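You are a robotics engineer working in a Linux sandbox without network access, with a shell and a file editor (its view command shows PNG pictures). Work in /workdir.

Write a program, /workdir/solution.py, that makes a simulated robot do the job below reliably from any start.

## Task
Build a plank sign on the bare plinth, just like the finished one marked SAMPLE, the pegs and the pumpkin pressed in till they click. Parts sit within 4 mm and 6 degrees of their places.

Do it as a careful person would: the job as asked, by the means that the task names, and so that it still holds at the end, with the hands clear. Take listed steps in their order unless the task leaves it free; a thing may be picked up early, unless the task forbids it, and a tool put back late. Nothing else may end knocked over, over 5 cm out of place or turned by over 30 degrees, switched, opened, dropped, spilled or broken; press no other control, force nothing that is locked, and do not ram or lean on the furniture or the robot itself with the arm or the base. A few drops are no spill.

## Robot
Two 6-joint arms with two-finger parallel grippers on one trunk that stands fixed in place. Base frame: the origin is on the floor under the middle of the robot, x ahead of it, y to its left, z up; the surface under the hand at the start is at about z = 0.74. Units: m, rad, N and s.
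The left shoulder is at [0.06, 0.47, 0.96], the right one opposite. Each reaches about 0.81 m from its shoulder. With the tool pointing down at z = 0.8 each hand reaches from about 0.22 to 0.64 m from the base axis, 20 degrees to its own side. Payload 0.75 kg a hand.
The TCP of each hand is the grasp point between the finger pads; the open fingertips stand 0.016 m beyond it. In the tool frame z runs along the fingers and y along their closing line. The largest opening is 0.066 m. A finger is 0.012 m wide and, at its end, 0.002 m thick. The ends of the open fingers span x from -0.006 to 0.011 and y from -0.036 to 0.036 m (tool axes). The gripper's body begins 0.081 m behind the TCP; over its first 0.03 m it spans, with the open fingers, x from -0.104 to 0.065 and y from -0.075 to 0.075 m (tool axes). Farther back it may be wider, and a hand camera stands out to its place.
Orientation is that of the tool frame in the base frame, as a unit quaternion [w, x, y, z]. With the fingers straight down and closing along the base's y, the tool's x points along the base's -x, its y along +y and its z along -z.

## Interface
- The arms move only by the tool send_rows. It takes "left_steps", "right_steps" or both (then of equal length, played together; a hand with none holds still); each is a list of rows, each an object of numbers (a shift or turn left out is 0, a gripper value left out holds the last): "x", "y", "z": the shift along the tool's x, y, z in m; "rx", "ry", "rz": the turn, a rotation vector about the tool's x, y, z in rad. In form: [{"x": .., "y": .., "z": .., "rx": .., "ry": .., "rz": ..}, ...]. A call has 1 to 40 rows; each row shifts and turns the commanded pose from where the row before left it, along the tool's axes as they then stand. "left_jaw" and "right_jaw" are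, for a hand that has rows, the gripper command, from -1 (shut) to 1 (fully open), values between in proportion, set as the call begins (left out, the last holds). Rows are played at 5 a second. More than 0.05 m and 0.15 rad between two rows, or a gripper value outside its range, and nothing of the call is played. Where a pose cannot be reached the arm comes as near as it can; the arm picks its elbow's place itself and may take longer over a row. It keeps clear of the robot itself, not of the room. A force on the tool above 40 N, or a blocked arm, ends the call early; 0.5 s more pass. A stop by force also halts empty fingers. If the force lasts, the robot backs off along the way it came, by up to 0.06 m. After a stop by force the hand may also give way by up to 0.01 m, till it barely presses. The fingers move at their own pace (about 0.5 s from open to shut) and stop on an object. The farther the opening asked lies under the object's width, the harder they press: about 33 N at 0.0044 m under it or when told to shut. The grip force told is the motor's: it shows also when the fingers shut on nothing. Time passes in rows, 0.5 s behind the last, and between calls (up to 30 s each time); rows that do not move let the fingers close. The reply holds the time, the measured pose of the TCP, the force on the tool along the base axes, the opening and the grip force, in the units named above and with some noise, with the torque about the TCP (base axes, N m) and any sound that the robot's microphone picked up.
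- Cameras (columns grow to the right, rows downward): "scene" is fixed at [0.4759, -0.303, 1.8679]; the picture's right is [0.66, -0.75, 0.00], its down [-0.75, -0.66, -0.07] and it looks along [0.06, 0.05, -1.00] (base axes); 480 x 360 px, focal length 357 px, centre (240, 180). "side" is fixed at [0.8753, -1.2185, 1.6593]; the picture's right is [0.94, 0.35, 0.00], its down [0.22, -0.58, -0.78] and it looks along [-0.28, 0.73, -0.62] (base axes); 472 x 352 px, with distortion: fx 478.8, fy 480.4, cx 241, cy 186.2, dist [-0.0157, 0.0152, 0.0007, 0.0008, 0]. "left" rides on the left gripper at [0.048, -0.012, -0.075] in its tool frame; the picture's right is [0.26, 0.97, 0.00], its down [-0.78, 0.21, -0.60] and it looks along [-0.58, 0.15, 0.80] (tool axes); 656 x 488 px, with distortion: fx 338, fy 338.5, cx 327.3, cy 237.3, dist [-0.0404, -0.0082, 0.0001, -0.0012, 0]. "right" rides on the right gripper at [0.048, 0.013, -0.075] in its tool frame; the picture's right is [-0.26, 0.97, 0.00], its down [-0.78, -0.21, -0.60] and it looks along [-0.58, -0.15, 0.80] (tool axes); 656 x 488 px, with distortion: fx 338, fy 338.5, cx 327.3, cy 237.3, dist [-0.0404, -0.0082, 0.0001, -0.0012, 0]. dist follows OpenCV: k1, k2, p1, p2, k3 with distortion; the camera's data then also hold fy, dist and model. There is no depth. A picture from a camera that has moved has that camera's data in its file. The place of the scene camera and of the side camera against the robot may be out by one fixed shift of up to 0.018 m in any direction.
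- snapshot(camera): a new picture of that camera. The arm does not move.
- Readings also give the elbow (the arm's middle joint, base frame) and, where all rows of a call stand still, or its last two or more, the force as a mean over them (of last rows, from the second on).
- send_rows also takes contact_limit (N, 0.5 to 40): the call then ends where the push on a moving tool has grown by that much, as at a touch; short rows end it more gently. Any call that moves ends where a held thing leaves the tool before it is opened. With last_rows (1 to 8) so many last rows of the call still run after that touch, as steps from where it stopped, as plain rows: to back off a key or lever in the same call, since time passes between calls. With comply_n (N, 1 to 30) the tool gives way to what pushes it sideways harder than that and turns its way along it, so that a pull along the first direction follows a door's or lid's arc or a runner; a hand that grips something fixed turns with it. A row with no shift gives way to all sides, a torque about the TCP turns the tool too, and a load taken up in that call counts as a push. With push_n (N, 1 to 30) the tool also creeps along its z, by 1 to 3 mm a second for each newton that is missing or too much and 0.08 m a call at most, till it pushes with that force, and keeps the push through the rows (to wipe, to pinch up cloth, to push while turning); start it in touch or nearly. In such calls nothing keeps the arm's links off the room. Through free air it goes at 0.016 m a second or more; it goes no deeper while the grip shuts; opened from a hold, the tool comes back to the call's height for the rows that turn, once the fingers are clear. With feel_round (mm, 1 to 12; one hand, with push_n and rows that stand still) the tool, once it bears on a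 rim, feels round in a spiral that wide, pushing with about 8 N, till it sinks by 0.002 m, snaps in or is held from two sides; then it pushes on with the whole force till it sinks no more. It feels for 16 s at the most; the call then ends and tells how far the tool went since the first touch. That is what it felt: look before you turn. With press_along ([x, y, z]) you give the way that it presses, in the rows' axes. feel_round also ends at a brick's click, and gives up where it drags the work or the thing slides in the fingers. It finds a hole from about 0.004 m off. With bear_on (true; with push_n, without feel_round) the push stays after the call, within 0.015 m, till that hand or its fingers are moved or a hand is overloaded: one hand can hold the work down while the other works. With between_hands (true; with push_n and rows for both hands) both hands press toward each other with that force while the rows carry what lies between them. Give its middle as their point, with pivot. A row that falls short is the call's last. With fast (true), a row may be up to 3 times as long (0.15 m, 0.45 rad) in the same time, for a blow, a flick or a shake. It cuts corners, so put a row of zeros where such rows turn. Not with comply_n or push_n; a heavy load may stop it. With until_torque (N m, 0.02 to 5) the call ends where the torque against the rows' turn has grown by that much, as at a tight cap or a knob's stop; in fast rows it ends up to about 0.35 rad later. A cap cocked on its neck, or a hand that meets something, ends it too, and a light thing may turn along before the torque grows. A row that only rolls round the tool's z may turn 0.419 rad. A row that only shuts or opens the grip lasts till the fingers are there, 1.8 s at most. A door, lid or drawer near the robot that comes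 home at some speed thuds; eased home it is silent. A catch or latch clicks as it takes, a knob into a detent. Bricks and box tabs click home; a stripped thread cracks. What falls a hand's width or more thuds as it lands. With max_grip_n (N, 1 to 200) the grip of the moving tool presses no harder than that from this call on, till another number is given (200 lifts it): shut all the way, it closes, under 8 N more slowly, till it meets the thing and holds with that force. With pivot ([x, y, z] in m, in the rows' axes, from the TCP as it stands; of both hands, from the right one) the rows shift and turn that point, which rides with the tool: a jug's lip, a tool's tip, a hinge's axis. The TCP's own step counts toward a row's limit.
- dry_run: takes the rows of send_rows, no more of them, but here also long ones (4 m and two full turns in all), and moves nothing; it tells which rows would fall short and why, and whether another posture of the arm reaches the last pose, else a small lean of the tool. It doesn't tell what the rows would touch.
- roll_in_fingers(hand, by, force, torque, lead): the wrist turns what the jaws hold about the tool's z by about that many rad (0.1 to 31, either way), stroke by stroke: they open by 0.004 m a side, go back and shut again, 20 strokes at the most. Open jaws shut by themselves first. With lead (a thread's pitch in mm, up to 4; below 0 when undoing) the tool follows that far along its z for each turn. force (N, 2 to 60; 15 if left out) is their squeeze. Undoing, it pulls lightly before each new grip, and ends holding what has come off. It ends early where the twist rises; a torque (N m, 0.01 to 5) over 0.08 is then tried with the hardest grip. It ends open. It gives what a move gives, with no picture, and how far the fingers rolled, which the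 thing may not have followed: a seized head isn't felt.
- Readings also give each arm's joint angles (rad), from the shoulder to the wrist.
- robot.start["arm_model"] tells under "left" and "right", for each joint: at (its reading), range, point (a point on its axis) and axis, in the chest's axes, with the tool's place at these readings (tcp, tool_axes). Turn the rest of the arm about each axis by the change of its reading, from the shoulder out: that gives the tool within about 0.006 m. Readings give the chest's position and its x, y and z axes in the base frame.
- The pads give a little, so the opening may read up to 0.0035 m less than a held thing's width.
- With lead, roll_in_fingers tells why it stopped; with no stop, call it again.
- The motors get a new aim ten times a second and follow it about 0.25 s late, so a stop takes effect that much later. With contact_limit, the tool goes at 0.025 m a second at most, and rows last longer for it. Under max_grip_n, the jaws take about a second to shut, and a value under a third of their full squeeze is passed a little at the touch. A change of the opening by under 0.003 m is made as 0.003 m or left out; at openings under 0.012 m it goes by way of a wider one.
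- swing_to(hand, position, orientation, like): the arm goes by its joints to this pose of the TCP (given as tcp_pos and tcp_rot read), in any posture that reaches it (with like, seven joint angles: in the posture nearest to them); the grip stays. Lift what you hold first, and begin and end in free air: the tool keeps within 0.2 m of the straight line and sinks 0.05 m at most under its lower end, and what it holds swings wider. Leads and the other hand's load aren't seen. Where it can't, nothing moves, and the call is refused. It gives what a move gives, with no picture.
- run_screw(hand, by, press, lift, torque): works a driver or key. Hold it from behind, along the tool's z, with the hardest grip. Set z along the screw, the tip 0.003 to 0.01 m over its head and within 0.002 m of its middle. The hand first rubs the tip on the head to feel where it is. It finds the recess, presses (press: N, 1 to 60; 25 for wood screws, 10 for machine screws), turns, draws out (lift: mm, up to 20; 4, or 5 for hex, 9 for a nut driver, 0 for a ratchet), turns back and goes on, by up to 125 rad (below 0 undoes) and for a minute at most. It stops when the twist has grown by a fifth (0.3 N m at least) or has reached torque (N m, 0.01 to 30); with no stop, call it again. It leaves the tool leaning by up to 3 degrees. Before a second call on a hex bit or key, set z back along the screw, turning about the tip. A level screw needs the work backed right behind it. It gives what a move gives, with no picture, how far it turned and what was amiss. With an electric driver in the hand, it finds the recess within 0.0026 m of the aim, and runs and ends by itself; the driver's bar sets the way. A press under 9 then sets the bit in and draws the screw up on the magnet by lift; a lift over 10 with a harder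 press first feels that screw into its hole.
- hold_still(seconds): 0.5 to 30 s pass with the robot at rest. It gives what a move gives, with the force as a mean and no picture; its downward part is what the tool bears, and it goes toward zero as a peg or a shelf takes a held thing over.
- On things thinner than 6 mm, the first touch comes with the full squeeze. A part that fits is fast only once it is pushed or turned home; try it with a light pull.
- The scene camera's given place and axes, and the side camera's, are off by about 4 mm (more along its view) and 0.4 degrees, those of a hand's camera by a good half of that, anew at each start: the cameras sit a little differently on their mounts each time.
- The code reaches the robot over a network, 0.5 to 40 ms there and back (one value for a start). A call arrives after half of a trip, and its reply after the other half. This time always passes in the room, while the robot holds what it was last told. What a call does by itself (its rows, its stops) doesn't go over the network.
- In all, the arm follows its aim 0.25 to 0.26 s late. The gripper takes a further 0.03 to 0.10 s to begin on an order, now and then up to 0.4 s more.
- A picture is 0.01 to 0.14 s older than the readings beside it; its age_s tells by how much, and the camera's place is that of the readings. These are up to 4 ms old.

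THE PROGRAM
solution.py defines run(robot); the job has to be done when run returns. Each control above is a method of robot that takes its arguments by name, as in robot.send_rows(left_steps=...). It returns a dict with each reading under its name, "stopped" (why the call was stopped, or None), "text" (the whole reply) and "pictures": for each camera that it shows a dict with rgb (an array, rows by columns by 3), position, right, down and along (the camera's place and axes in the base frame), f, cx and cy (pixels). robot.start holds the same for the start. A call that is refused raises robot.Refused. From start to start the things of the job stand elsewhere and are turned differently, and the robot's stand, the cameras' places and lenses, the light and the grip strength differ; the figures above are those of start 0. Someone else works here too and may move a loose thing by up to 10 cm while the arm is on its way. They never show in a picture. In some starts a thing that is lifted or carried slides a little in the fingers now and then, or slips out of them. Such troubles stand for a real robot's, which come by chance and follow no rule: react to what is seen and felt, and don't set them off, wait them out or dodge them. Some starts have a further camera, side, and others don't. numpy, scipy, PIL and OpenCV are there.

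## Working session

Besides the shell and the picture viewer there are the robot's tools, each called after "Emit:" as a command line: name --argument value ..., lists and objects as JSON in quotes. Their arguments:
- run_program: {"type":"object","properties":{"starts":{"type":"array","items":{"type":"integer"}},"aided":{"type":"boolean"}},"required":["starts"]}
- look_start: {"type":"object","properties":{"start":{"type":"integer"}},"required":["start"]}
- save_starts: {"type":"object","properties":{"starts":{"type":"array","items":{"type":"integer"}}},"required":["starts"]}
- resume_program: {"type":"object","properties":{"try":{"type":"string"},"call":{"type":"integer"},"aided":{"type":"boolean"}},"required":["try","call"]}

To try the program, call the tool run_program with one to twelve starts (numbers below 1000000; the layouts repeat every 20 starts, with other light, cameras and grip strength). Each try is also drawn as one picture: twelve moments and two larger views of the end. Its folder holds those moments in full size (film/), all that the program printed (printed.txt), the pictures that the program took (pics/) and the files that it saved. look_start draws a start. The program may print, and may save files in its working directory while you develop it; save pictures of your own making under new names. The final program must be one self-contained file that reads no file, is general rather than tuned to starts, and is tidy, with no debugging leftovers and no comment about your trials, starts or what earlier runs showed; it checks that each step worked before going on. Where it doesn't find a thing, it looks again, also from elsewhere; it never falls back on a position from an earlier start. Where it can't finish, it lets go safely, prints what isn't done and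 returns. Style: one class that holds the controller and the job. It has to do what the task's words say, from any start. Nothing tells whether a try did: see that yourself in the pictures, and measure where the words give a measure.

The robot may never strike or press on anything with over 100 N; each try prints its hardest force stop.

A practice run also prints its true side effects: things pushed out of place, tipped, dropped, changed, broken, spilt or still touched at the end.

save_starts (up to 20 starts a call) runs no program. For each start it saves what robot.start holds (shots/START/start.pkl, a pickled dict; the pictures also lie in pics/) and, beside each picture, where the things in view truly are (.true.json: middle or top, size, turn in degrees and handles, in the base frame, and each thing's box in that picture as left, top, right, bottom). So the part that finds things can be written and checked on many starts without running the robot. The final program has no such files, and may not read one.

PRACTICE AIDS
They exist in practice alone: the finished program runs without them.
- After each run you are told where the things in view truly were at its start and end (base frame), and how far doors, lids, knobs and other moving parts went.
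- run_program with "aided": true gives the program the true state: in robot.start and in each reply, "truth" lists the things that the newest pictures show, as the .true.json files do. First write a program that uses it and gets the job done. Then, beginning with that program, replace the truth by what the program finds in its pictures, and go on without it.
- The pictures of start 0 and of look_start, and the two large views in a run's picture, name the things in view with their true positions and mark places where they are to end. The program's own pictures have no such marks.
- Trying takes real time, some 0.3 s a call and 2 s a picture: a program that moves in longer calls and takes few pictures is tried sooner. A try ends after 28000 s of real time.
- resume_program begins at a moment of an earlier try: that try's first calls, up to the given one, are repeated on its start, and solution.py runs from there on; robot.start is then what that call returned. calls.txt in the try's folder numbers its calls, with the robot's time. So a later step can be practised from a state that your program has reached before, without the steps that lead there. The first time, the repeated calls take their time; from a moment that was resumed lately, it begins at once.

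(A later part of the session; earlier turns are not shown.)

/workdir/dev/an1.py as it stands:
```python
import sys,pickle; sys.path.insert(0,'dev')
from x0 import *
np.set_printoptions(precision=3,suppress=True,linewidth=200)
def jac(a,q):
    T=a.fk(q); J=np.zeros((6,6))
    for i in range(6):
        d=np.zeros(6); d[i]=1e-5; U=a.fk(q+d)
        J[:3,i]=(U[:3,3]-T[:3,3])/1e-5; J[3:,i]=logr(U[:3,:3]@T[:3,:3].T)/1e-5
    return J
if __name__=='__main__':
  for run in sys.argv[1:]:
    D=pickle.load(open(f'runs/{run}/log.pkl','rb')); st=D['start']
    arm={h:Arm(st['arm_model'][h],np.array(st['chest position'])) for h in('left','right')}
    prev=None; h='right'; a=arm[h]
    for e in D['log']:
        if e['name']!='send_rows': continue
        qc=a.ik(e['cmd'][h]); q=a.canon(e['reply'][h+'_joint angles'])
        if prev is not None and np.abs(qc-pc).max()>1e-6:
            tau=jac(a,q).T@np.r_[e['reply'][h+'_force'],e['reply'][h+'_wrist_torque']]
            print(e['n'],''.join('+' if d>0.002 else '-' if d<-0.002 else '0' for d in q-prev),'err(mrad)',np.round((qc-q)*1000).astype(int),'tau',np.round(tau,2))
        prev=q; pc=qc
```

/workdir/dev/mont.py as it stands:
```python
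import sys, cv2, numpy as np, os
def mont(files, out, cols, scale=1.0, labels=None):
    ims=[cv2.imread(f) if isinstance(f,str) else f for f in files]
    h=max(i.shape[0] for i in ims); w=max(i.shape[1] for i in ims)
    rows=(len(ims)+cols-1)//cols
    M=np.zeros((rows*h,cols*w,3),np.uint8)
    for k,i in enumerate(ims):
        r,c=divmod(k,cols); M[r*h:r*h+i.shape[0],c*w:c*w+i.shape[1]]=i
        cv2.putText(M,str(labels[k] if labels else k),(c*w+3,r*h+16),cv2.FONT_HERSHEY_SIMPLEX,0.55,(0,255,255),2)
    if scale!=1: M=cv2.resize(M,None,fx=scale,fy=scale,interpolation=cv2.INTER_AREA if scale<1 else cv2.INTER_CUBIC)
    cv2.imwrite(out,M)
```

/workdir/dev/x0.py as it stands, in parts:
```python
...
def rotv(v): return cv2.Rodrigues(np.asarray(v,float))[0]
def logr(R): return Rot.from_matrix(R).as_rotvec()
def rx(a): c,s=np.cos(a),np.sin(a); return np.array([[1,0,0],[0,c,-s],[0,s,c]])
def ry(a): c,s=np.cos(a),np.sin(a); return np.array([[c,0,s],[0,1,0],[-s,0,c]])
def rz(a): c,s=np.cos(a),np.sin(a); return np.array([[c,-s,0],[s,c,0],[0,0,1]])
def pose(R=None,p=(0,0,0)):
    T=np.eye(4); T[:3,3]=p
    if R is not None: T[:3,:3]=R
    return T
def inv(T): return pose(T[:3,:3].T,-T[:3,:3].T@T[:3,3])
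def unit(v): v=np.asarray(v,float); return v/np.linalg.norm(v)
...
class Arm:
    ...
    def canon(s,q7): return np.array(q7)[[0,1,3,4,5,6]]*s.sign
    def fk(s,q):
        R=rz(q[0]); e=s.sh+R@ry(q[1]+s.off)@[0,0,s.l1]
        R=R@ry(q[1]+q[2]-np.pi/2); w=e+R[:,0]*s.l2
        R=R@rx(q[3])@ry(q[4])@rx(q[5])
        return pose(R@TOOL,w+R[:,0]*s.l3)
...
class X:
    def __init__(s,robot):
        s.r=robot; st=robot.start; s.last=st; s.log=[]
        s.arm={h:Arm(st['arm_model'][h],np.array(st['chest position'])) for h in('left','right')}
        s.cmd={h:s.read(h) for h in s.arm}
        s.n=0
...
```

Emit:
run_program --starts '[7,8]' --aided true

```text
start 7: the program ran to its end; ended at 269 s after 191 calls; force stops 0; side effects: none; picture: runs/006_start7/film.png
truly, at the start (base frame, m): bare sign plinth middle [0.465, 0.094, 0.753], turned 0.0 degrees; grooved post middle [0.397, -0.252, 0.856], turned -158.0 degrees; grooved post middle [0.431, -0.336, 0.856], turned -68.0 degrees; green plank middle [0.456, 0.31, 0.764], turned -77.0 degrees; orange plank middle [0.558, 0.333, 0.764], turned -77.0 degrees; white plank middle [0.355, 0.288, 0.764], turned -77.0 degrees; red plank middle [0.507, 0.322, 0.764], turned -77.0 degrees; yellow plank middle [0.406, 0.299, 0.764], turned -77.0 degrees; sign cap rail middle [0.3, -0.066, 0.748], turned 140.0 degrees; cream pumpkin peg middle [0.59, -0.124, 0.754], turned 167.0 degrees; cream pumpkin peg middle [0.487, -0.09, 0.754], turned 167.0 degrees; orange wooden pumpkin middle [0.68, -0.07, 0.762], turned -65.0 degrees; plank rack middle [0.456, 0.31, 0.746], turned -77.0 degrees; post and peg rack middle [0.368, -0.313, 0.758], turned -68.0 degrees
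truly, at the end (base frame, m): bare sign plinth middle [0.465, 0.094, 0.753], turned 0.0 degrees; grooved post middle [0.397, -0.252, 0.856], turned -158.0 degrees; grooved post middle [0.431, -0.336, 0.856], turned -68.0 degrees; green plank middle [0.456, 0.31, 0.764], turned -77.0 degrees; orange plank middle [0.558, 0.333, 0.764], turned -77.0 degrees; white plank middle [0.355, 0.288, 0.764], turned -77.0 degrees; red plank middle [0.507, 0.322, 0.764], turned -77.0 degrees; yellow plank middle [0.406, 0.299, 0.764], turned -77.0 degrees; sign cap rail middle [0.3, -0.066, 0.748], turned 140.0 degrees; cream pumpkin peg middle [0.59, -0.124, 0.754], turned 167.0 degrees; cream pumpkin peg middle [0.487, -0.09, 0.754], turned 167.0 degrees; orange wooden pumpkin middle [0.68, -0.07, 0.762], turned -65.0 degrees; post and peg rack middle [0.368, -0.313, 0.758], turned -68.0 degrees

start 8: the program ran to its end; ended at 254 s after 191 calls; force stops 0; side effects: none; picture: runs/006_start8/film.png
truly, at the start (base frame, m): bare sign plinth middle [0.581, -0.012, 0.753], turned -67.0 degrees; grooved post middle [0.535, -0.305, 0.856], turned 180.0 degrees; grooved post middle [0.535, -0.395, 0.856], turned -90.0 degrees; green plank middle [0.477, 0.277, 0.764], turned -96.0 degrees; orange plank middle [0.581, 0.267, 0.764], turned -96.0 degrees; white plank middle [0.374, 0.287, 0.764], turned -96.0 degrees; red plank middle [0.529, 0.272, 0.764], turned -96.0 degrees; yellow plank middle [0.425, 0.282, 0.764], turned -96.0 degrees; sign cap rail middle [0.31, -0.058, 0.748], turned 72.0 degrees; cream pumpkin peg middle [0.717, -0.224, 0.754], turned 39.0 degrees; cream pumpkin peg middle [0.514, -0.508, 0.754], turned -39.0 degrees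; orange wooden pumpkin middle [0.321, -0.212, 0.762], turned 179.0 degrees; plank rack middle [0.477, 0.277, 0.746], turned -96.0 degrees; post and peg rack middle [0.485, -0.35, 0.758], turned -90.0 degrees
truly, at the end (base frame, m): bare sign plinth middle [0.581, -0.012, 0.753], turned -67.0 degrees; grooved post middle [0.535, -0.305, 0.856], turned 180.0 degrees; grooved post middle [0.535, -0.395, 0.856], turned -90.0 degrees; green plank middle [0.477, 0.277, 0.764], turned -96.0 degrees; orange plank middle [0.581, 0.267, 0.764], turned -96.0 degrees; white plank middle [0.374, 0.287, 0.764], turned -96.0 degrees; red plank middle [0.529, 0.272, 0.764], turned -96.0 degrees; yellow plank middle [0.425, 0.282, 0.764], turned -96.0 degrees; sign cap rail middle [0.31, -0.058, 0.748], turned 72.0 degrees; cream pumpkin peg middle [0.717, -0.224, 0.754], turned 39.0 degrees; cream pumpkin peg middle [0.514, -0.508, 0.754], turned -39.0 degrees; orange wooden pumpkin middle [0.321, -0.212, 0.762], turned 179.0 degrees; post and peg rack middle [0.485, -0.35, 0.758], turned -90.0 degrees
```

```bash
cd /workdir; python3 - <<'E'
import sys,glob; sys.path.insert(0,'dev')
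from mont import *
f=[x for x in sorted(glob.glob('runs/006_start8/pics/*.png')) if '/000' not in x]
g=[cv2.flip(cv2.imread(x),-1) for x in f[-11:-6]]+[cv2.imread(f[0])]
print([x[-13:] for x in f[-11:]])
mont(g,'dev/a.png',3)
E
```

```text
['/200_left.png', '/202_left.png', '/205_left.png', '/207_left.png', '/209_left.png', '210_right.png', '212_right.png', '214_right.png', '216_right.png', '218_right.png', '221_right.png']
```

View /workdir/dev/a.png

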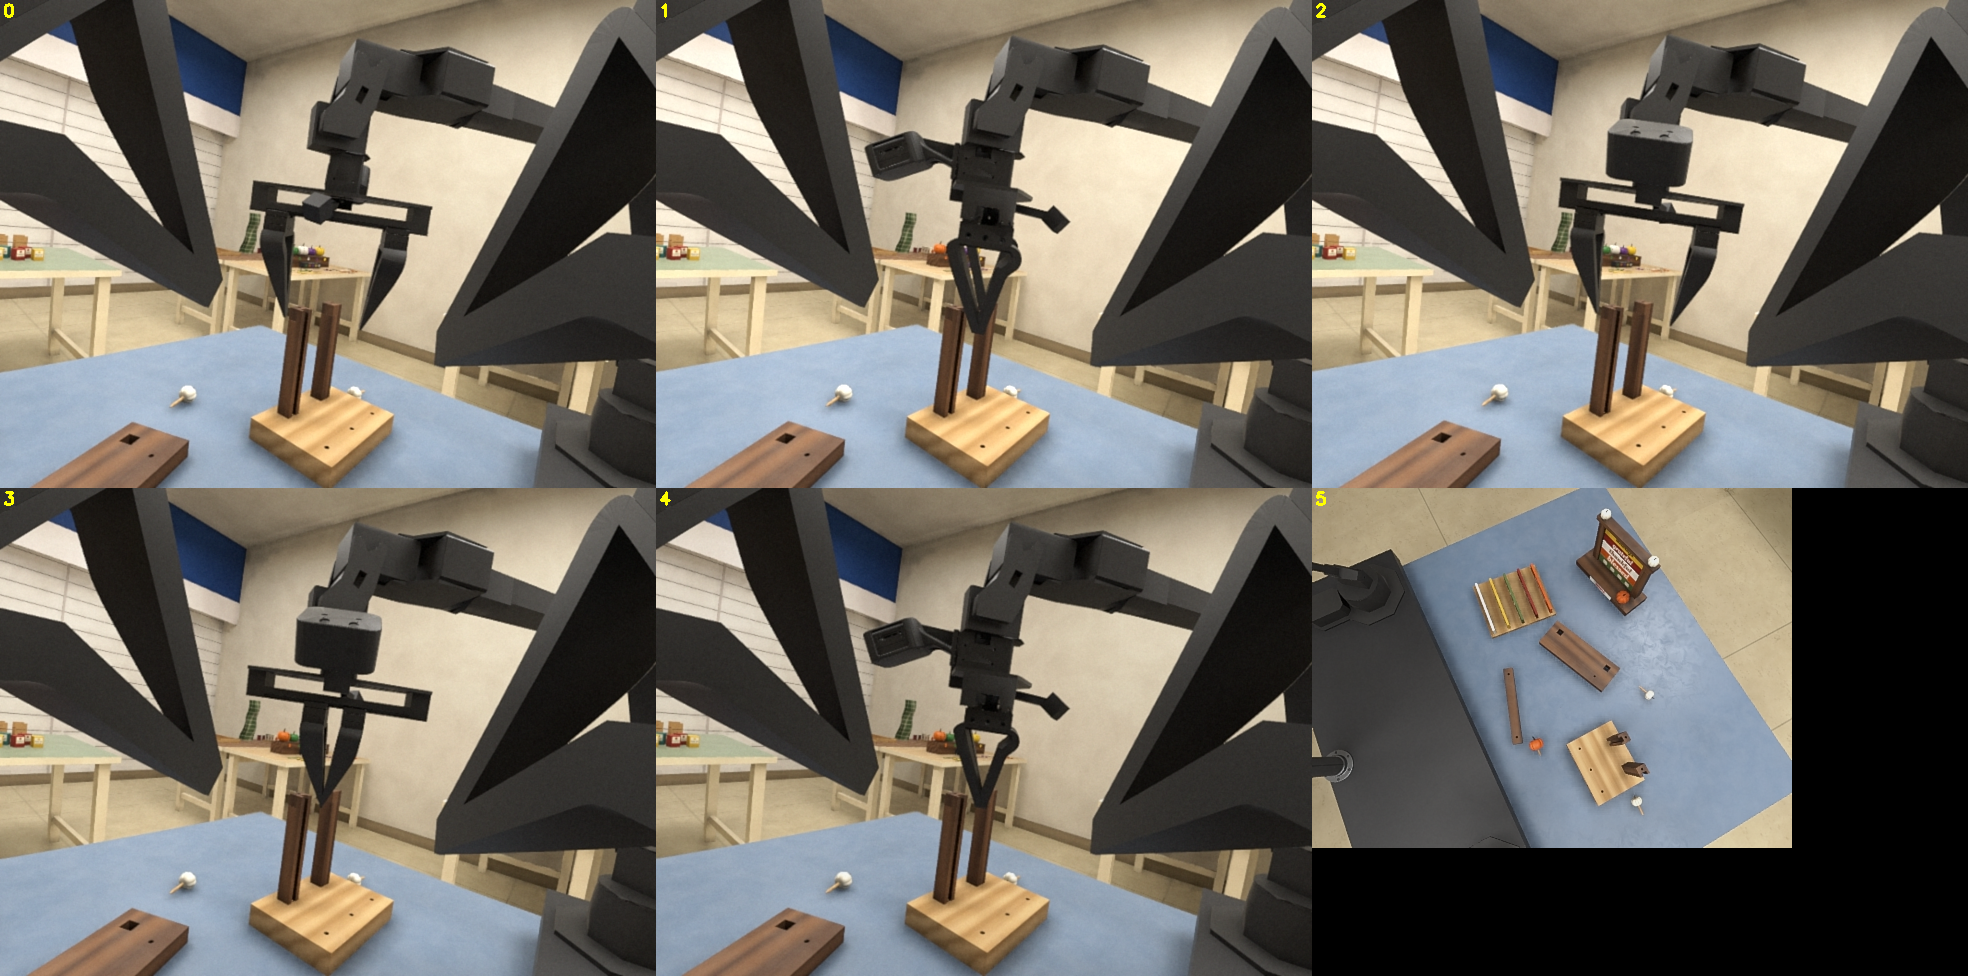

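```bash
cd /workdir; cat > dev/v0.py <<'E'
from types import SimpleNamespace as Record
from scipy.spatial import ConvexHull
from x0 import *
UP=np.array([0,0,1.])
def twist(v): return pose(rotv(v[3:]),v[:3])
def move(T,p): return np.asarray(p)@T[:3,:3].T+T[:3,3]
def corners(x,y,z): return np.array([(a,b,c) for a in x for b in y for c in z],float)
def solid(points):
    eq=np.unique(np.round(ConvexHull(points).equations,6),axis=0)
    return Record(normals=eq[:,:3],offsets=eq[:,3],points=np.asarray(points,float))
def rect(hx,hy,x=0,y=0): return [(x-hx,y-hy),(x+hx,y-hy),(x+hx,y+hy),(x-hx,y+hy)]
def circle(r,x,y,n=10):
    a=np.arange(n)*2*np.pi/n; r=r/np.cos(np.pi/n)
    return list(zip(x+r*np.cos(a),y+r*np.sin(a)))
def rim(outline,z,facing=UP):
    return [((*a,z),(*b,z),facing,facing) for a,b in zip(outline,outline[1:]+outline[:1])]
def prism(outline,z0,z1,bottom=True):
    n=len(outline); out=[]
    side=[unit([outline[(i+1)%n][1]-outline[i][1],outline[i][0]-outline[(i+1)%n][0],0]) for i in range(n)]
    for i in range(n):
        a,b=outline[i],outline[(i+1)%n]
        out+=[((*a,z1),(*b,z1),UP,side[i]),((*a,z0),(*a,z1),side[i-1],side[i])]
        if bottom: out.append(((*a,z0),(*b,z0),-UP,side[i]))
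    return out
def block(hx,hy,z0,z1,x=0,y=0): return solid(corners((x-hx,x+hx),(y-hy,y+hy),(z0,z1)))
def shape(edges,solids): return Record(edges=np.array(edges,float),solids=solids)
def project(pic,pc):
    z=np.maximum(pc[...,2],1e-3); x=pc[...,0]/z; y=pc[...,1]/z
    k1,k2,p1,p2,k3=pic.get('dist',np.zeros(5)); r=np.minimum(x*x+y*y,2.0); g=1+r*(k1+r*(k2+r*k3))
    return np.stack([pic['cx']+pic['f']*(x*g+2*p1*x*y+p2*(r+2*x*x)),pic['cy']+pic.get('fy',pic['f'])*(y*g+p1*(r+2*y*y)+2*p2*x*y)],-1)
def pic_pose(p):
    u,_,vt=np.linalg.svd(np.array([p['right'],p['down'],p['along']]).T)
    return pose(u@vt,p['position'])
def hidden(eye,points,body,margin):
    a=body.normals@eye+body.offsets-margin; b=points@body.normals.T+body.offsets-margin
    t=a/np.where(np.abs(a-b)<1e-12,1e-12,a-b)
    enter=np.where((a>0)&(b<=0),t,0).max(1); leave=np.where((a<=0)&(b>0),t,1).min(1)
    return (enter<leave)&~((a>0)&(b>0)).any(1)
def sample(img,uv):
    return cv2.remap(img,uv[...,0].astype(np.float32),uv[...,1].astype(np.float32),cv2.INTER_LINEAR,borderMode=cv2.BORDER_REPLICATE)
def edge_points(pic,C,T,edges,step=6):
    M=inv(C)@T; eye=inv(M)[:3,3]; h,w=pic['rgb'].shape[:2]
    view=eye-edges[:,0]; view/=np.linalg.norm(view,axis=1)[:,None]
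    face=np.maximum((view*edges[:,2]).sum(1),(view*edges[:,3]).sum(1))
    ids=np.flatnonzero(face>0.02); P=[];E=[]
    for i in ids:
        a,b=edges[i,:2]; n=int(max(1,np.linalg.norm(b-a)/0.001)); s=(np.arange(n)+.5)/n
        p=a+s[:,None]*(b-a); pc=move(M,p); uv=project(pic,pc)
        ok=(pc[:,2]>0.02)&(uv[:,0]>4)&(uv[:,0]<w-5)&(uv[:,1]>4)&(uv[:,1]<h-5)
        if not ok.any(): continue
        p=p[ok]; run=np.r_[0,np.cumsum(np.linalg.norm(np.diff(uv[ok],axis=0),axis=1))]
        m=int(max(1,run[-1]//step)); k=np.searchsorted(run,(np.arange(m)+.5)/m*run[-1])
        P.append(p[k] if m>1 else p.mean(0)[None]); E.append(np.full(m,i))
    if not P: return np.zeros((0,3)),np.zeros((0,3)),np.zeros(0,int)
    P=np.vstack(P);E=np.concatenate(E); D=edges[E,1]-edges[E,0]
    return P,D/np.linalg.norm(D,axis=1)[:,None],E
def edge_maps(rgb):
    img=cv2.GaussianBlur(rgb.astype(np.float32),(0,0),1.0)
    level=cv2.GaussianBlur(img.mean(2),(0,0),3)+30
    gx=cv2.Sobel(img,-1,1,0)/8; gy=cv2.Sobel(img,-1,0,1)/8
    xx,xy,yy=[cv2.GaussianBlur((a*b).sum(2),(0,0),.8)/level**2 for a,b in((gx,gx),(gx,gy),(gy,gy))]
    out=[]
    for k in range(8):
        c,s=np.cos(k*np.pi/8),np.sin(k*np.pi/8); along=c*c*xx+2*c*s*xy+s*s*yy
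        r=np.maximum(np.sqrt(np.maximum(along,0))-1.5*np.sqrt(np.maximum(xx+yy-along,0))-.01,0)
        out.append(r/(r+.05))
    return np.dstack(out)
def find_edges(img,uv,nrm,reach):
    s=np.arange(-reach-1.5,reach+1.6,.5); tan=nrm[:,::-1]*[1,-1]
    prof=sum(sample(img,uv[:,None]+s[None,:,None]*nrm[:,None]+k*tan[:,None]) for k in(-1.5,-.5,.5,1.5))/4
    g=np.linalg.norm(prof[:,4:]-prof[:,:-4]+prof[:,3:-1]-prof[:,1:-3],axis=2)/3
    level=(prof[:,4:]+prof[:,:-4]).mean(2)/2+30
    a,b,c=g[:,:-2],g[:,1:-1],g[:,2:]
    at=s[3:-3]+.25*(a-c)/np.minimum(a-2*b+c,-1e-6)
    power=np.where((b>=a)&(b>c),b/level[:,1:-1],0)
    power[power<np.maximum(.035,.25*power.max(1,keepdims=True))]=0
    return at,power
E
cat > dev/fit0.py <<'E'
import sys; sys.path.insert(0,'dev')
from v0 import *
np.set_printoptions(precision=3,suppress=True,linewidth=200)
SH={'bare sign plinth':shape(prism(rect(.135,.05),-.013,.013),[block(.135,.05,-.013,.013)]),
 'post and peg rack':shape(prism(rect(.1,.08),-.018,.018),[block(.1,.08,-.018,.018)]),
 'plank rack':shape(prism(rect(.105,.12),-.0065,.0065),[block(.105,.12,-.0065,.0065)]),
 'sign cap rail':shape(prism(rect(.125,.016),-.008,.008),[block(.125,.016,-.008,.008)]),
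 'grooved post':shape(prism(rect(.013,.013),-.0795,.1015,False),[block(.013,.013,-.0795,.1015)]),
 'plank':shape(prism(rect(.095,.004),-.011,.018,False),[block(.095,.004,-.018,.018)])}
def things(start):
    import json
    T={}
    for c in('scene','left','right','side'):
        for t in json.load(open(f'shots/{start}/pics/000_{c}.true.json'))['things']: T[(t['name'],tuple(t['centre']))]=t
    out=[]
    for t in T.values():
        n=t['name']; k='plank' if n.endswith(' plank') else n
        if k in SH:
            c=np.array(t['centre']); 
            if k=='plank rack': c[2]=.7465
            if k=='grooved post': c[2]=.8555
            out.append(Record(name=n,shape=SH[k],T=pose(rz(np.radians(t['yaw'])),c)))
    return out
def gather(pic,C,TH,mask=None):
    P=[];D=[];W=[];K=[]
    for k,t in enumerate(TH):
        p,d,e=edge_points(pic,C,t.T,t.shape.edges)
        if not len(p): continue
        p=move(t.T,p); d=d@t.T[:3,:3].T; ok=np.ones(len(p),bool)
        for u in TH:
            I=inv(u.T)
            for s in u.shape.solids: ok&=~hidden(move(I,C[:3,3]),move(I,p),s,-.0003)
        P.append(p[ok]);D.append(d[ok]);W.append(np.bincount(e)[e][ok]);K.append(np.full(ok.sum(),k))
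    P,D,W,K=np.vstack(P),np.vstack(D),np.concatenate(W),np.concatenate(K)
    if mask is not None:
        uv=project(pic,move(inv(C),P)).round().astype(int); ok=~mask[uv[:,1],uv[:,0]]
        P,D,W,K=P[ok],D[ok],W[ok],K[ok]
    return P,D,W,K
def lin(pic,C,P,D):
    I=inv(C); uv=project(pic,move(I,P)); t=project(pic,move(I,P+D*1e-4))-uv; t/=np.linalg.norm(t,axis=1)[:,None]
    J=np.stack([(project(pic,move(inv(C@twist(e*1e-5)),P))-uv)/1e-5 for e in np.eye(6)],-1)
    return uv,t[:,::-1]*[1,-1],J
def fitcam(pic,C,TH,mask,sig=(.008,)*3+(.04,)*3,coarse=True):
    img=pic['rgb'].astype(np.float32); sig=np.array(sig); rng=np.random.default_rng(0); C0=C
    if coarse:
      maps=edge_maps(pic['rgb']); maps[mask]=0.02
      for blur,scale in((6,1),(2,.2)):
        m=cv2.GaussianBlur(maps,(0,0),blur); m-=cv2.GaussianBlur(m,(0,0),blur*3)
        P,D,W,K=gather(pic,C,TH); k=rng.permutation(len(P))[:300]; uv,n,J=lin(pic,C,P[k],D[k])
        o=np.round(np.arctan2(n[:,1],n[:,0])/np.pi*8).astype(int)%8
        mu=np.zeros(6); L=np.diag(sig*scale)
        for it in range(6):
            z=mu+rng.standard_normal((3000 if it==0 else 600,6))@L.T
            q=(uv[None]+np.einsum('nij,mj->mni',J,z)).round().astype(int)
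            sc=m[q[...,1].clip(0,487),q[...,0].clip(0,655),o].mean(1)
            b=z[np.argsort(-sc)[:20]]; mu=b[:8].mean(0); L=np.linalg.cholesky(np.cov(b.T)+np.diag((sig*scale*.05)**2))
        C=C@twist(mu)
    for reach in(8,5,3,2,2):
        P,D,W,K=gather(pic,C,TH,mask); uv,n,J=lin(pic,C,P,D); A=np.einsum('ni,nij->nj',n,J)
        at,pw=find_edges(img,uv,n,reach); d=np.zeros(6); s=reach/3
        off=np.r_[(inv(C0)@C)[:3,3],logr((inv(C0)@C)[:3,:3])]
        for it in range(5):
            r=at-(A@d)[:,None]; sc=np.sqrt(pw)/(1+(r/s)**2); k=sc.argmax(1); i=np.arange(len(k))
            w=(pw[i,k]>0)/(1+(r[i,k]/s)**2)**2/(.3**2*np.maximum(1,W/3))
            H=A.T@(A*w[:,None])+np.diag(1/sig**2); d=np.linalg.solve(H,A.T@(w*at[i,k])-off/sig**2)
        C=C@twist(d)
    res=np.where(pw[i,k]>0,r[i,k],9)
    return C,np.linalg.inv(H),Record(uv=uv,n=n,res=res,P=P,D=D,K=K,W=W,obs=uv+n*at[i,k][:,None])
def draw(pic,f,sc=1):
    im=cv2.resize(pic['rgb'][...,::-1].copy(),None,fx=sc,fy=sc,interpolation=cv2.INTER_CUBIC)
    for u,r in zip(f.uv,f.res): cv2.circle(im,tuple(((u+.5)*sc).astype(int)),1,(0,255,0) if abs(r)<1 else (0,0,255),-1)
    return im
def fmask(D,h):
    ims=[e['pics'][h]['rgb'] for e in D['log'] if e['pics'] and h in e['pics'] and e['reply'][h+'_width']>.06]
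    m=np.percentile(np.array(ims).max(3),85,axis=0)<75
    m=cv2.morphologyEx(m.astype(np.uint8),cv2.MORPH_OPEN,np.ones((3,3)))
    return cv2.dilate(m,np.ones((9,9)))>0
if __name__=='__main__':
    from mont import mont
    for run in sys.argv[1:]:
        D=pickle.load(open(f'runs/{run}/log.pkl','rb')); TH=things(int(run.split('start')[1])%20); out=[]; ims=[]
        M={h:fmask(D,h) for h in('left','right')}
        for e in D['log']:
            for h,pic in (e['pics'] or {}).items():
                if h not in M or e['reply'][h+'_width']<.06: continue
                C0=pic_pose(pic)
                try: C,cov,f=fitcam(pic,C0,TH,M[h])
                except Exception as x: print(e['n'],'fail',x); continue
                good=(abs(f.res)<1).mean()
                out.append(dict(n=e['n'],h=h,C0=C0,C=C,cov=cov,f=f,good=good,e=e,pic=pic))
                ims.append(draw(pic,f))
        for h in M:
            g=[o for o in out if o['h']==h]
            print(run,h,'good',np.round([o['good'] for o in g],2))
            d=np.array([np.r_[(o['C'][:3,3]-o['C0'][:3,3])*1e3,np.degrees(logr(o['C'][:3,:3]@o['C0'][:3,:3].T))] for o in g if o['good']>.7]); print(d.mean(0),d.std(0))
        pickle.dump((out,TH,D['start']),open(f'dev/fit_{run}.pkl','wb'))
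        mont(ims[::11][:6],'dev/a.png',3)
E
time python3 dev/fit0.py 004_start0 006_start7 006_start8
```

```text
004_start0 left good [1.   0.96 0.85 0.97 1.  ]
[-4.899  1.338  6.585 -0.552 -1.627 -2.843] [2.166 1.812 1.781 0.842 0.437 0.323]
004_start0 right good [0.96 0.96 0.96 0.96 0.9  0.92 0.98 0.94 0.73 0.84 0.95 0.97 1.   0.96 1.   0.7  0.81]
[-0.856  0.043  1.065  1.237 -0.198  0.155] [1.176 1.637 1.056 0.324 0.559 0.387]
006_start7 left good [0.88 0.95 0.97 0.77 0.82 0.81 0.87 0.84 0.8  0.92 0.86 0.93 0.91 0.91 0.96 0.94 0.89 0.78 0.87 0.87 0.88 0.86 0.72 0.91 0.66 0.87 0.91 0.88 0.97 0.88 0.91 0.82 0.82 0.81 0.82 0.85 0.97 0.94 0.97
 0.94 0.96]
[ 9.052  7.118  1.288 -1.187  4.701  4.528] [3.464 2.937 2.085 1.368 0.778 0.767]
006_start7 right good [0.94 0.85 0.9  0.91 0.92 0.94 0.89 0.91 0.95 0.87 0.91 0.9  0.88 0.91 0.84 0.92 0.93 0.91 0.93 0.9  0.89 0.92 0.94 0.93 0.89 0.94 0.93 0.92 0.91 0.86 0.91 0.94 0.93 0.95 0.95 0.88]
[ 3.422 -4.741 -1.447  0.005  2.775 -1.152] [2.041 3.059 2.144 0.915 0.334 0.271]
006_start8 left good [0.93 0.87 0.95 0.9  0.9  0.91 0.9  0.89 0.92 0.77 0.98 0.92 0.94 0.91 0.95 0.78 0.9  0.95 0.97 0.97 0.96 0.92 0.8  0.91 0.84 0.97 0.96 0.95 0.9  0.93 0.95 0.96 0.86 0.87 0.87 0.87 0.98 0.93 0.98
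 0.96 0.95]
[ 6.633 -1.003 -0.057  4.092  0.243 -1.728] [2.735 2.376 2.323 0.464 1.424 0.812]
006_start8 right good [0.96 0.98 0.97 0.94 0.98 0.99 0.99 0.96 0.96 0.95 0.98 0.97 0.94 0.97 0.98 0.88 0.95 0.94 0.89 0.97 0.88 0.94 0.97 0.96 0.94 0.96 0.96 0.96 0.97 0.97 0.98 0.91 0.98 0.98 0.95 0.93]
[ 1.927  1.292 -2.728 -2.978 -1.401  4.844] [2.408 4.139 2.299 0.726 0.751 0.341]
real	2m6.049s
user	2m4.685s
sys	0m1.440s
```

View /workdir/dev/a.png

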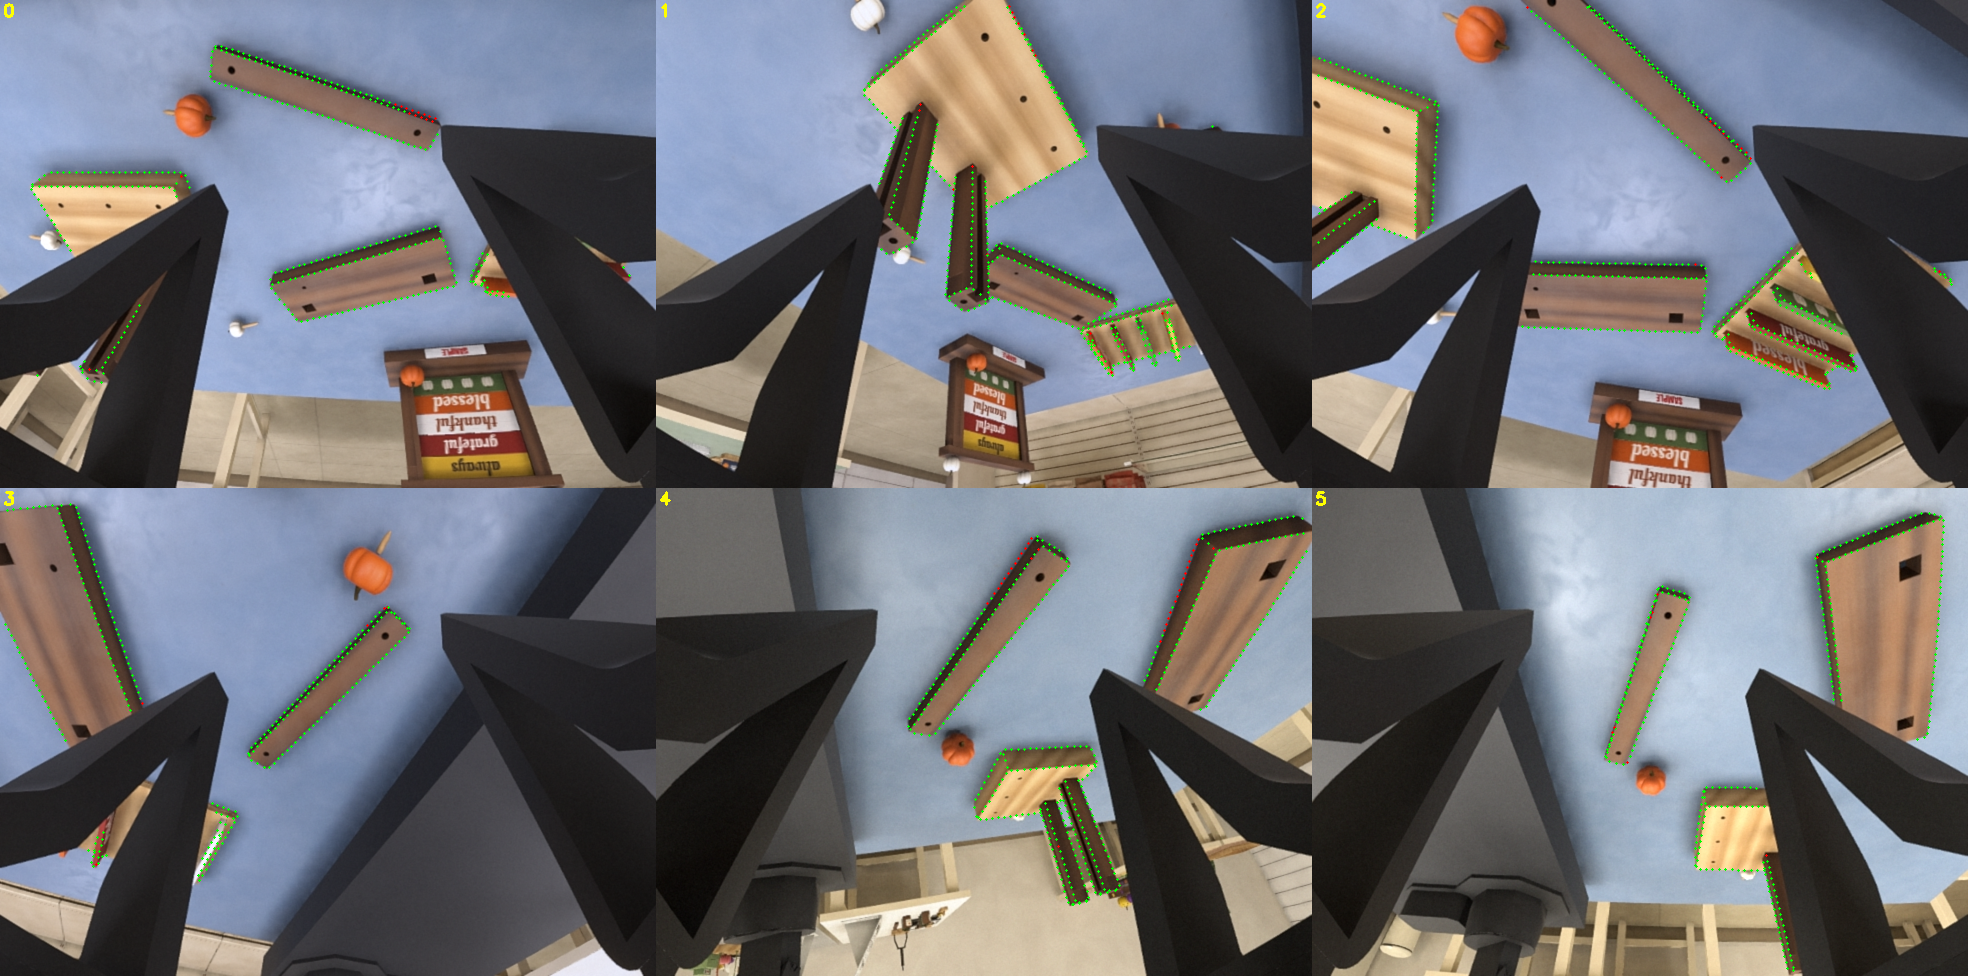

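```bash
cd /workdir; cat > dev/ba.py <<'E'
import sys; sys.path.insert(0,'dev')
from fit0 import *
for run in sys.argv[1:]:
    out,TH,st=pickle.load(open(f'dev/fit_{run}.pkl','rb'))
    D=pickle.load(open(f'runs/{run}/log.pkl','rb')); M={h:fmask(D,h) for h in('left','right')}
    T0=[t.T.copy() for t in TH]
    for it in range(3):
        nt=len(TH); H=np.zeros((6*nt,6*nt)); g=np.zeros(6*nt)
        for o in out:
            if it: o['C'],o['cov'],o['f']=fitcam(o['pic'],o['C'],TH,M[o['h']],coarse=False)
            f=o['f']; C=o['C']; uv,n,J=lin(o['pic'],C,f.P,f.D); A=np.einsum('ni,nij->nj',n,J); r=((f.obs-uv)*n).sum(1)
            w=(abs(f.res)<1.5)/(.3**2*np.maximum(1,f.W/3))
            gw=-A[:,:3]@C[:3,:3].T; B=np.zeros((len(r),6*nt))
            for k,t in enumerate(TH):
                m=f.K==k; B[m,6*k:6*k+3]=gw[m]; B[m,6*k+3:6*k+6]=np.cross(f.P[m]-t.T[:3,3],gw[m])
            Hc=np.linalg.inv(A.T@(A*w[:,None])+np.eye(6)*1e3); X=B.T@(A*w[:,None])
            H+=B.T@(B*w[:,None])-X@Hc@X.T; g+=B.T@(w*r)-X@Hc@(A.T@(w*r))
        for k,t in enumerate(TH):
            s=np.array([3e-4,3e-4,1e-4,1e-4,1e-4,5e-3]) if not ('post'==t.name[-4:] or t.name.endswith(' plank')) else np.array([5e-4,5e-4,5e-4,5e-3,5e-3,5e-3])
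            off=np.r_[t.T[:3,3]-T0[k][:3,3],logr(t.T[:3,:3]@T0[k][:3,:3].T)]
            H[6*k:6*k+6,6*k:6*k+6]+=np.diag(1/s**2); g[6*k:6*k+6]-=off/s**2
        d=np.linalg.solve(H,g).reshape(-1,6)
        for t,v in zip(TH,d): t.T=pose(rotv(v[3:])@t.T[:3,:3],t.T[:3,3]+v[:3])
    for o in out: o['C'],o['cov'],o['f']=fitcam(o['pic'],o['C'],TH,M[o['h']],coarse=False); o['good']=(abs(o['f'].res)<1).mean()
    for t,U in zip(TH,T0): print(t.name,(t.T[:3,3]-U[:3,3])*1e3,np.degrees(logr(t.T[:3,:3]@U[:3,:3].T)))
    print('good',np.mean([o['good'] for o in out]),'med res',np.median(np.abs(np.concatenate([o['f'].res for o in out]))))
    pickle.dump((out,TH,st),open(f'dev/ba_{run}.pkl','wb'))
E
(OMP_NUM_THREADS=1 python3 dev/ba.py 006_start7 004_start0 > dev/o1.txt &  OMP_NUM_THREADS=1 python3 dev/ba.py 006_start8 > dev/o2.txt; wait); cat dev/o1.txt dev/o2.txt | grep -v " plank"
cat > dev/kin.py <<'E'
import sys; sys.path.insert(0,'dev')
from fit0 import *
from scipy.optimize import least_squares
from an1 import jac
CAM={}
def camnom(h):
    s=1 if h=='right' else -1
    u,_,vt=np.linalg.svd(np.array([[-.256*s,.9667,0],[-.7752,-.2053*s,-.5975],[-.5776,-.153*s,.8018]]).T)
    return pose(u@vt,[.0476,.0126*s,-.0747])
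def grav(a,q):
    R=rz(q[0]); e=R@ry(q[1]+a.off)@[0,0,a.l1]; R2=R@ry(q[1]+q[2]-np.pi/2); w=e+R2[:,0]*.3
    T=a.fk(q); c=w+T[:3,2]*.09-T[:3,0]*.01; R3=R2@rx(q[3])
    ms=[(.9,e*.65),(.9,e+R2[:,0]*.19),(.75,c)]
    tq=lambda ax,p,m:sum(np.cross(x-p,[0,0,-9.81*k])@ax for k,x in m)
    return np.array([0,tq(R[:,1],0*e,ms),tq(R[:,1],e,ms[1:]),tq(R2[:,0],w,ms[2:]),tq(R3[:,1],w,ms[2:]),tq(T[:3,2],w,ms[2:])])
for run in sys.argv[1:]:
    out,TH,st=pickle.load(open(f'dev/ba_{run}.pkl','rb'))
    D=pickle.load(open(f'runs/{run}/log.pkl','rb'))
    for h in('left','right'):
        a=Arm(st['arm_model'][h],np.array([0,0,.96])); G=[o for o in out if o['h']==h and o['good']>.75]
        if len(G)<10: continue
        CN=camnom(h); dirs={}; prev=a.canon(st[h+'_joint angles']); d=np.zeros(6)
        for e in D['log']:
            q=a.canon(e['reply'][h+'_joint angles']); d=np.where(abs(q-prev)>.005,np.sign(q-prev),d); prev=q; dirs[e['n']]=d
        for o in G:
            o['q']=a.canon(o['e']['reply'][h+'_joint angles']); o['g']=grav(a,o['q']); o['d']=dirs[o['n']]
            o['Tr']=o['C0']@inv(CN); o['fix']=inv(a.fk(o['q']))@o['Tr']
            o['L']=np.linalg.cholesky(np.linalg.inv(o['cov']+np.diag([3e-4**2]*3+[1e-3**2]*3))).T
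        print('##',run,h,'reading vs fk',np.array([np.r_[o['fix'][:3,3]*1e3,np.degrees(logr(o['fix'][:3,:3]))] for o in G]).std(0))
        def res(x,raw=False):
            r=[]
            for o in G:
                q=o['q']+x[:6]+x[12:18]*o['g']*.01+x[18:24]*o['d']+x[24:30]*np.sin(o['q'])+x[30:36]*np.cos(o['q'])+x[42:48]*np.tanh(o['g']/.1)
                E=inv(o['C'])@twist(x[36:42])@a.fk(q)@o['fix']@twist(x[6:12])@CN; v=np.r_[E[:3,3],logr(E[:3,:3])]
                r.append(v if raw else o['L']@v)
            return np.array(r)
        for name,use in(('mount',[1]),('off',[0,1]),('off+flex',[0,1,2]),('+lash',[0,1,2,3]),('+gsign',[0,1,2,7]),('+ecc',[0,1,2,4,5]),('+base',[0,1,2,6])):
            idx=np.concatenate([np.arange(6)+6*u for u in use]); sg=np.repeat([.05,.05,2,.02,.02,.02,.01,.02],6)[idx]; 
            if len(use)>1: sg[6:9]=.003; sg[9:12]=.01
            def f(y): x=np.zeros(48); x[idx]=y; return np.r_[res(x).ravel(),y/sg]
            s=least_squares(f,np.zeros(len(idx)),max_nfev=6); x=np.zeros(48); x[idx]=s.x; r=res(x,True)
            print(name,'chi %.2f'%np.sqrt((res(x)**2).mean()),'rms mm',r[:,:3].std(0)*1e3,'deg',np.degrees(r[:,3:].std(0)))
            if name in('off+flex','+lash'): print('   ',' | '.join(str(np.round(x[6*u:6*u+6]*1e3,1)) for u in use))
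E
python3 dev/kin.py 006_start7 006_start8
```

```text
bare sign plinth [0.451 0.275 0.003] [ 0.002  0.002 -0.111]
grooved post [ 0.076 -1.588  0.621] [ 0.058 -0.039 -0.057]
grooved post [-0.02  -1.189  0.318] [ 0.036 -0.037  0.452]
sign cap rail [ 0.171 -0.37  -0.105] [0.002 0.002 0.47 ]
plank rack [0.076 0.925 0.028] [ 0.004 -0.002 -0.314]
post and peg rack [-0.45  -0.843  0.051] [-0.007 -0.002  0.016]
good 0.9583023323488279 med res 0.20035241844750565
bare sign plinth [ 0.292  0.097 -0.122] [-0.    -0.001 -0.346]
grooved post [ 0.519 -1.355  0.411] [ 0.044 -0.05  -0.112]
grooved post [ 0.299 -1.514  0.078] [ 0.072 -0.069 -0.128]
sign cap rail [-0.392  0.256 -0.016] [ 0.002  0.    -0.15 ]
plank rack [-0.136  0.486  0.072] [-0.001 -0.001  0.016]
post and peg rack [-0.048 -0.431  0.065] [-0.001  0.    -0.065]
good 0.9710726826459436 med res 0.16755188147663064
bare sign plinth [ 0.701  0.042 -0.129] [0.004 0.002 0.014]
grooved post [-0.195 -0.976  0.606] [ 0.037  0.084 -0.236]
grooved post [-0.148 -1.193  0.53 ] [ 0.019 -0.022  0.144]
sign cap rail [-0.458 -0.693  0.133] [-0.003  0.001 -0.423]
plank rack [ 0.065  0.79  -0.05 ] [ 0.004 -0.     0.43 ]
post and peg rack [-0.278 -0.959  0.064] [-0.001 -0.005 -0.002]
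good 0.9784213453204877 med res 0.15311693825596817
## 006_start7 left reading vs fk [0.643 0.522 0.33  0.048 0.067 0.043]
mount chi 21.37 rms mm [5.604 5.321 4.031] deg [1.996 2.388 1.538]
off chi 3.72 rms mm [1.998 1.02  1.895] deg [0.161 0.204 0.292]
off+flex chi 3.55 rms mm [1.923 1.094 1.765] deg [0.149 0.221 0.297]
    [ 37.   15.7 -20.6 -66.2  53.2 -39.7] | [-0.3  5.2  1.8  7.2  2.7  7.4] | [   -0.   -108.4     9.9 -1282.4  -601.2   -60.5]
+lash chi 3.49 rms mm [1.951 1.055 1.718] deg [0.144 0.226 0.289]
    [ 36.9  15.9 -21.4 -66.4  52.9 -40.4] | [-0.3  5.3  1.9  7.   2.7  8.4] | [    0.   -110.     27.8 -1840.9  -178.8  -625.2] | [ 0.4 -1.  -0.7 -1.   0.4  0.6]
+gsign chi 3.46 rms mm [1.932 1.062 1.757] deg [0.176 0.229 0.265]
+ecc chi 2.90 rms mm [1.927 1.15  1.178] deg [0.181 0.218 0.214]
+base chi 1.00 rms mm [0.469 0.711 0.33 ] deg [0.132 0.08  0.06 ]
## 006_start7 right reading vs fk [0.444 0.579 0.344 0.061 0.056 0.055]
mount chi 16.56 rms mm [3.916 5.367 2.669] deg [1.874 1.64  1.124]
off chi 2.87 rms mm [1.428 0.911 1.542] deg [0.131 0.151 0.178]
off+flex chi 2.36 rms mm [1.32  1.092 0.908] deg [0.14  0.161 0.118]
    [-30.6  16.7 -32.7  35.9  50.7  -8.4] | [ 0.5 -1.6  5.3 -0.1  0.1 -1.1] | [    0.   -152.4   302.6 -1189.2 -3716.7  4852.5]
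+lash chi 2.35 rms mm [1.318 1.085 0.899] deg [0.141 0.161 0.116]
    [-30.6  16.9 -30.7  35.9  50.8  -8.4] | [ 0.5 -1.6  5.3 -0.1  0.2 -1.1] | [    0.   -156.1   246.9 -1247.3 -3580.9  4715.2] | [ 0.1  0.1 -0.  -0.1  0.1 -0.1]
+gsign chi 2.32 rms mm [1.327 1.089 0.895] deg [0.141 0.16  0.119]
+ecc chi 2.01 rms mm [1.231 0.89  0.683] deg [0.126 0.175 0.11 ]
+base chi 0.52 rms mm [0.376 0.273 0.212] deg [0.036 0.055 0.034]
## 006_start8 left reading vs fk [0.709 0.507 0.489 0.048 0.06  0.051]
mount chi 18.30 rms mm [3.038 2.55  2.502] deg [2.248 1.775 1.145]
off chi 4.19 rms mm [2.489 2.312 1.626] deg [0.246 0.24  0.186]
off+flex chi 3.54 rms mm [2.448 1.735 1.383] deg [0.254 0.21  0.227]
    [ -4.   43.8 -79.1  47.7  59.4  33.3] | [ -4.8  -0.5  -2.7   0.8   5.3 -18.1] | [   -0.   -187.8  1236.6 -2109.7 -1868.2  3250.3]
+lash chi 3.47 rms mm [2.366 1.71  1.352] deg [0.256 0.21  0.231]
    [ -3.8  44.5 -81.   47.5  59.5  33.7] | [ -4.7  -0.6  -3.    0.7   5.5 -18.2] | [    0.   -188.3  1286.5 -2153.8 -2469.2  2898.4] | [-0.9  0.6  1.2  0.1  0.1  0. ]
+gsign chi 3.52 rms mm [2.474 1.722 1.36 ] deg [0.266 0.197 0.218]
+ecc chi 2.87 rms mm [1.754 1.505 1.075] deg [0.275 0.249 0.179]
+base chi 1.07 rms mm [0.595 0.795 0.406] deg [0.134 0.106 0.061]
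## 006_start8 right reading vs fk [0.459 0.474 0.316 0.055 0.05  0.043]
mount chi 17.31 rms mm [1.398 2.946 0.82 ] deg [2.602 1.006 0.871]
off chi 1.29 rms mm [0.827 0.564 0.527] deg [0.079 0.093 0.083]
off+flex chi 1.20 rms mm [0.81  0.635 0.443] deg [0.072 0.09  0.075]
    [ 23.6   0.9 -29.3 -58.    7.5 -53.2] | [-3.1 -0.8  2.  -0.6 -1.1 -6.3] | [ -0.   62.3 569.8 357.1 904.8 217. ]
+lash chi 1.19 rms mm [0.807 0.627 0.429] deg [0.073 0.09  0.073]
    [ 23.6   0.3 -35.3 -58.    8.1 -53.3] | [-3.1 -0.8  2.2 -0.6 -1.2 -6.2] | [  0.   71.8 710.8 474.8 793.1 390.3] | [-0.   0.1  0.4  0.1 -0.1 -0.3]
+gsign chi 1.20 rms mm [0.816 0.636 0.44 ] deg [0.072 0.088 0.072]
+ecc chi 1.08 rms mm [0.77  0.542 0.318] deg [0.07  0.09  0.071]
+base chi 0.49 rms mm [0.337 0.333 0.213] deg [0.05  0.048 0.026]
```

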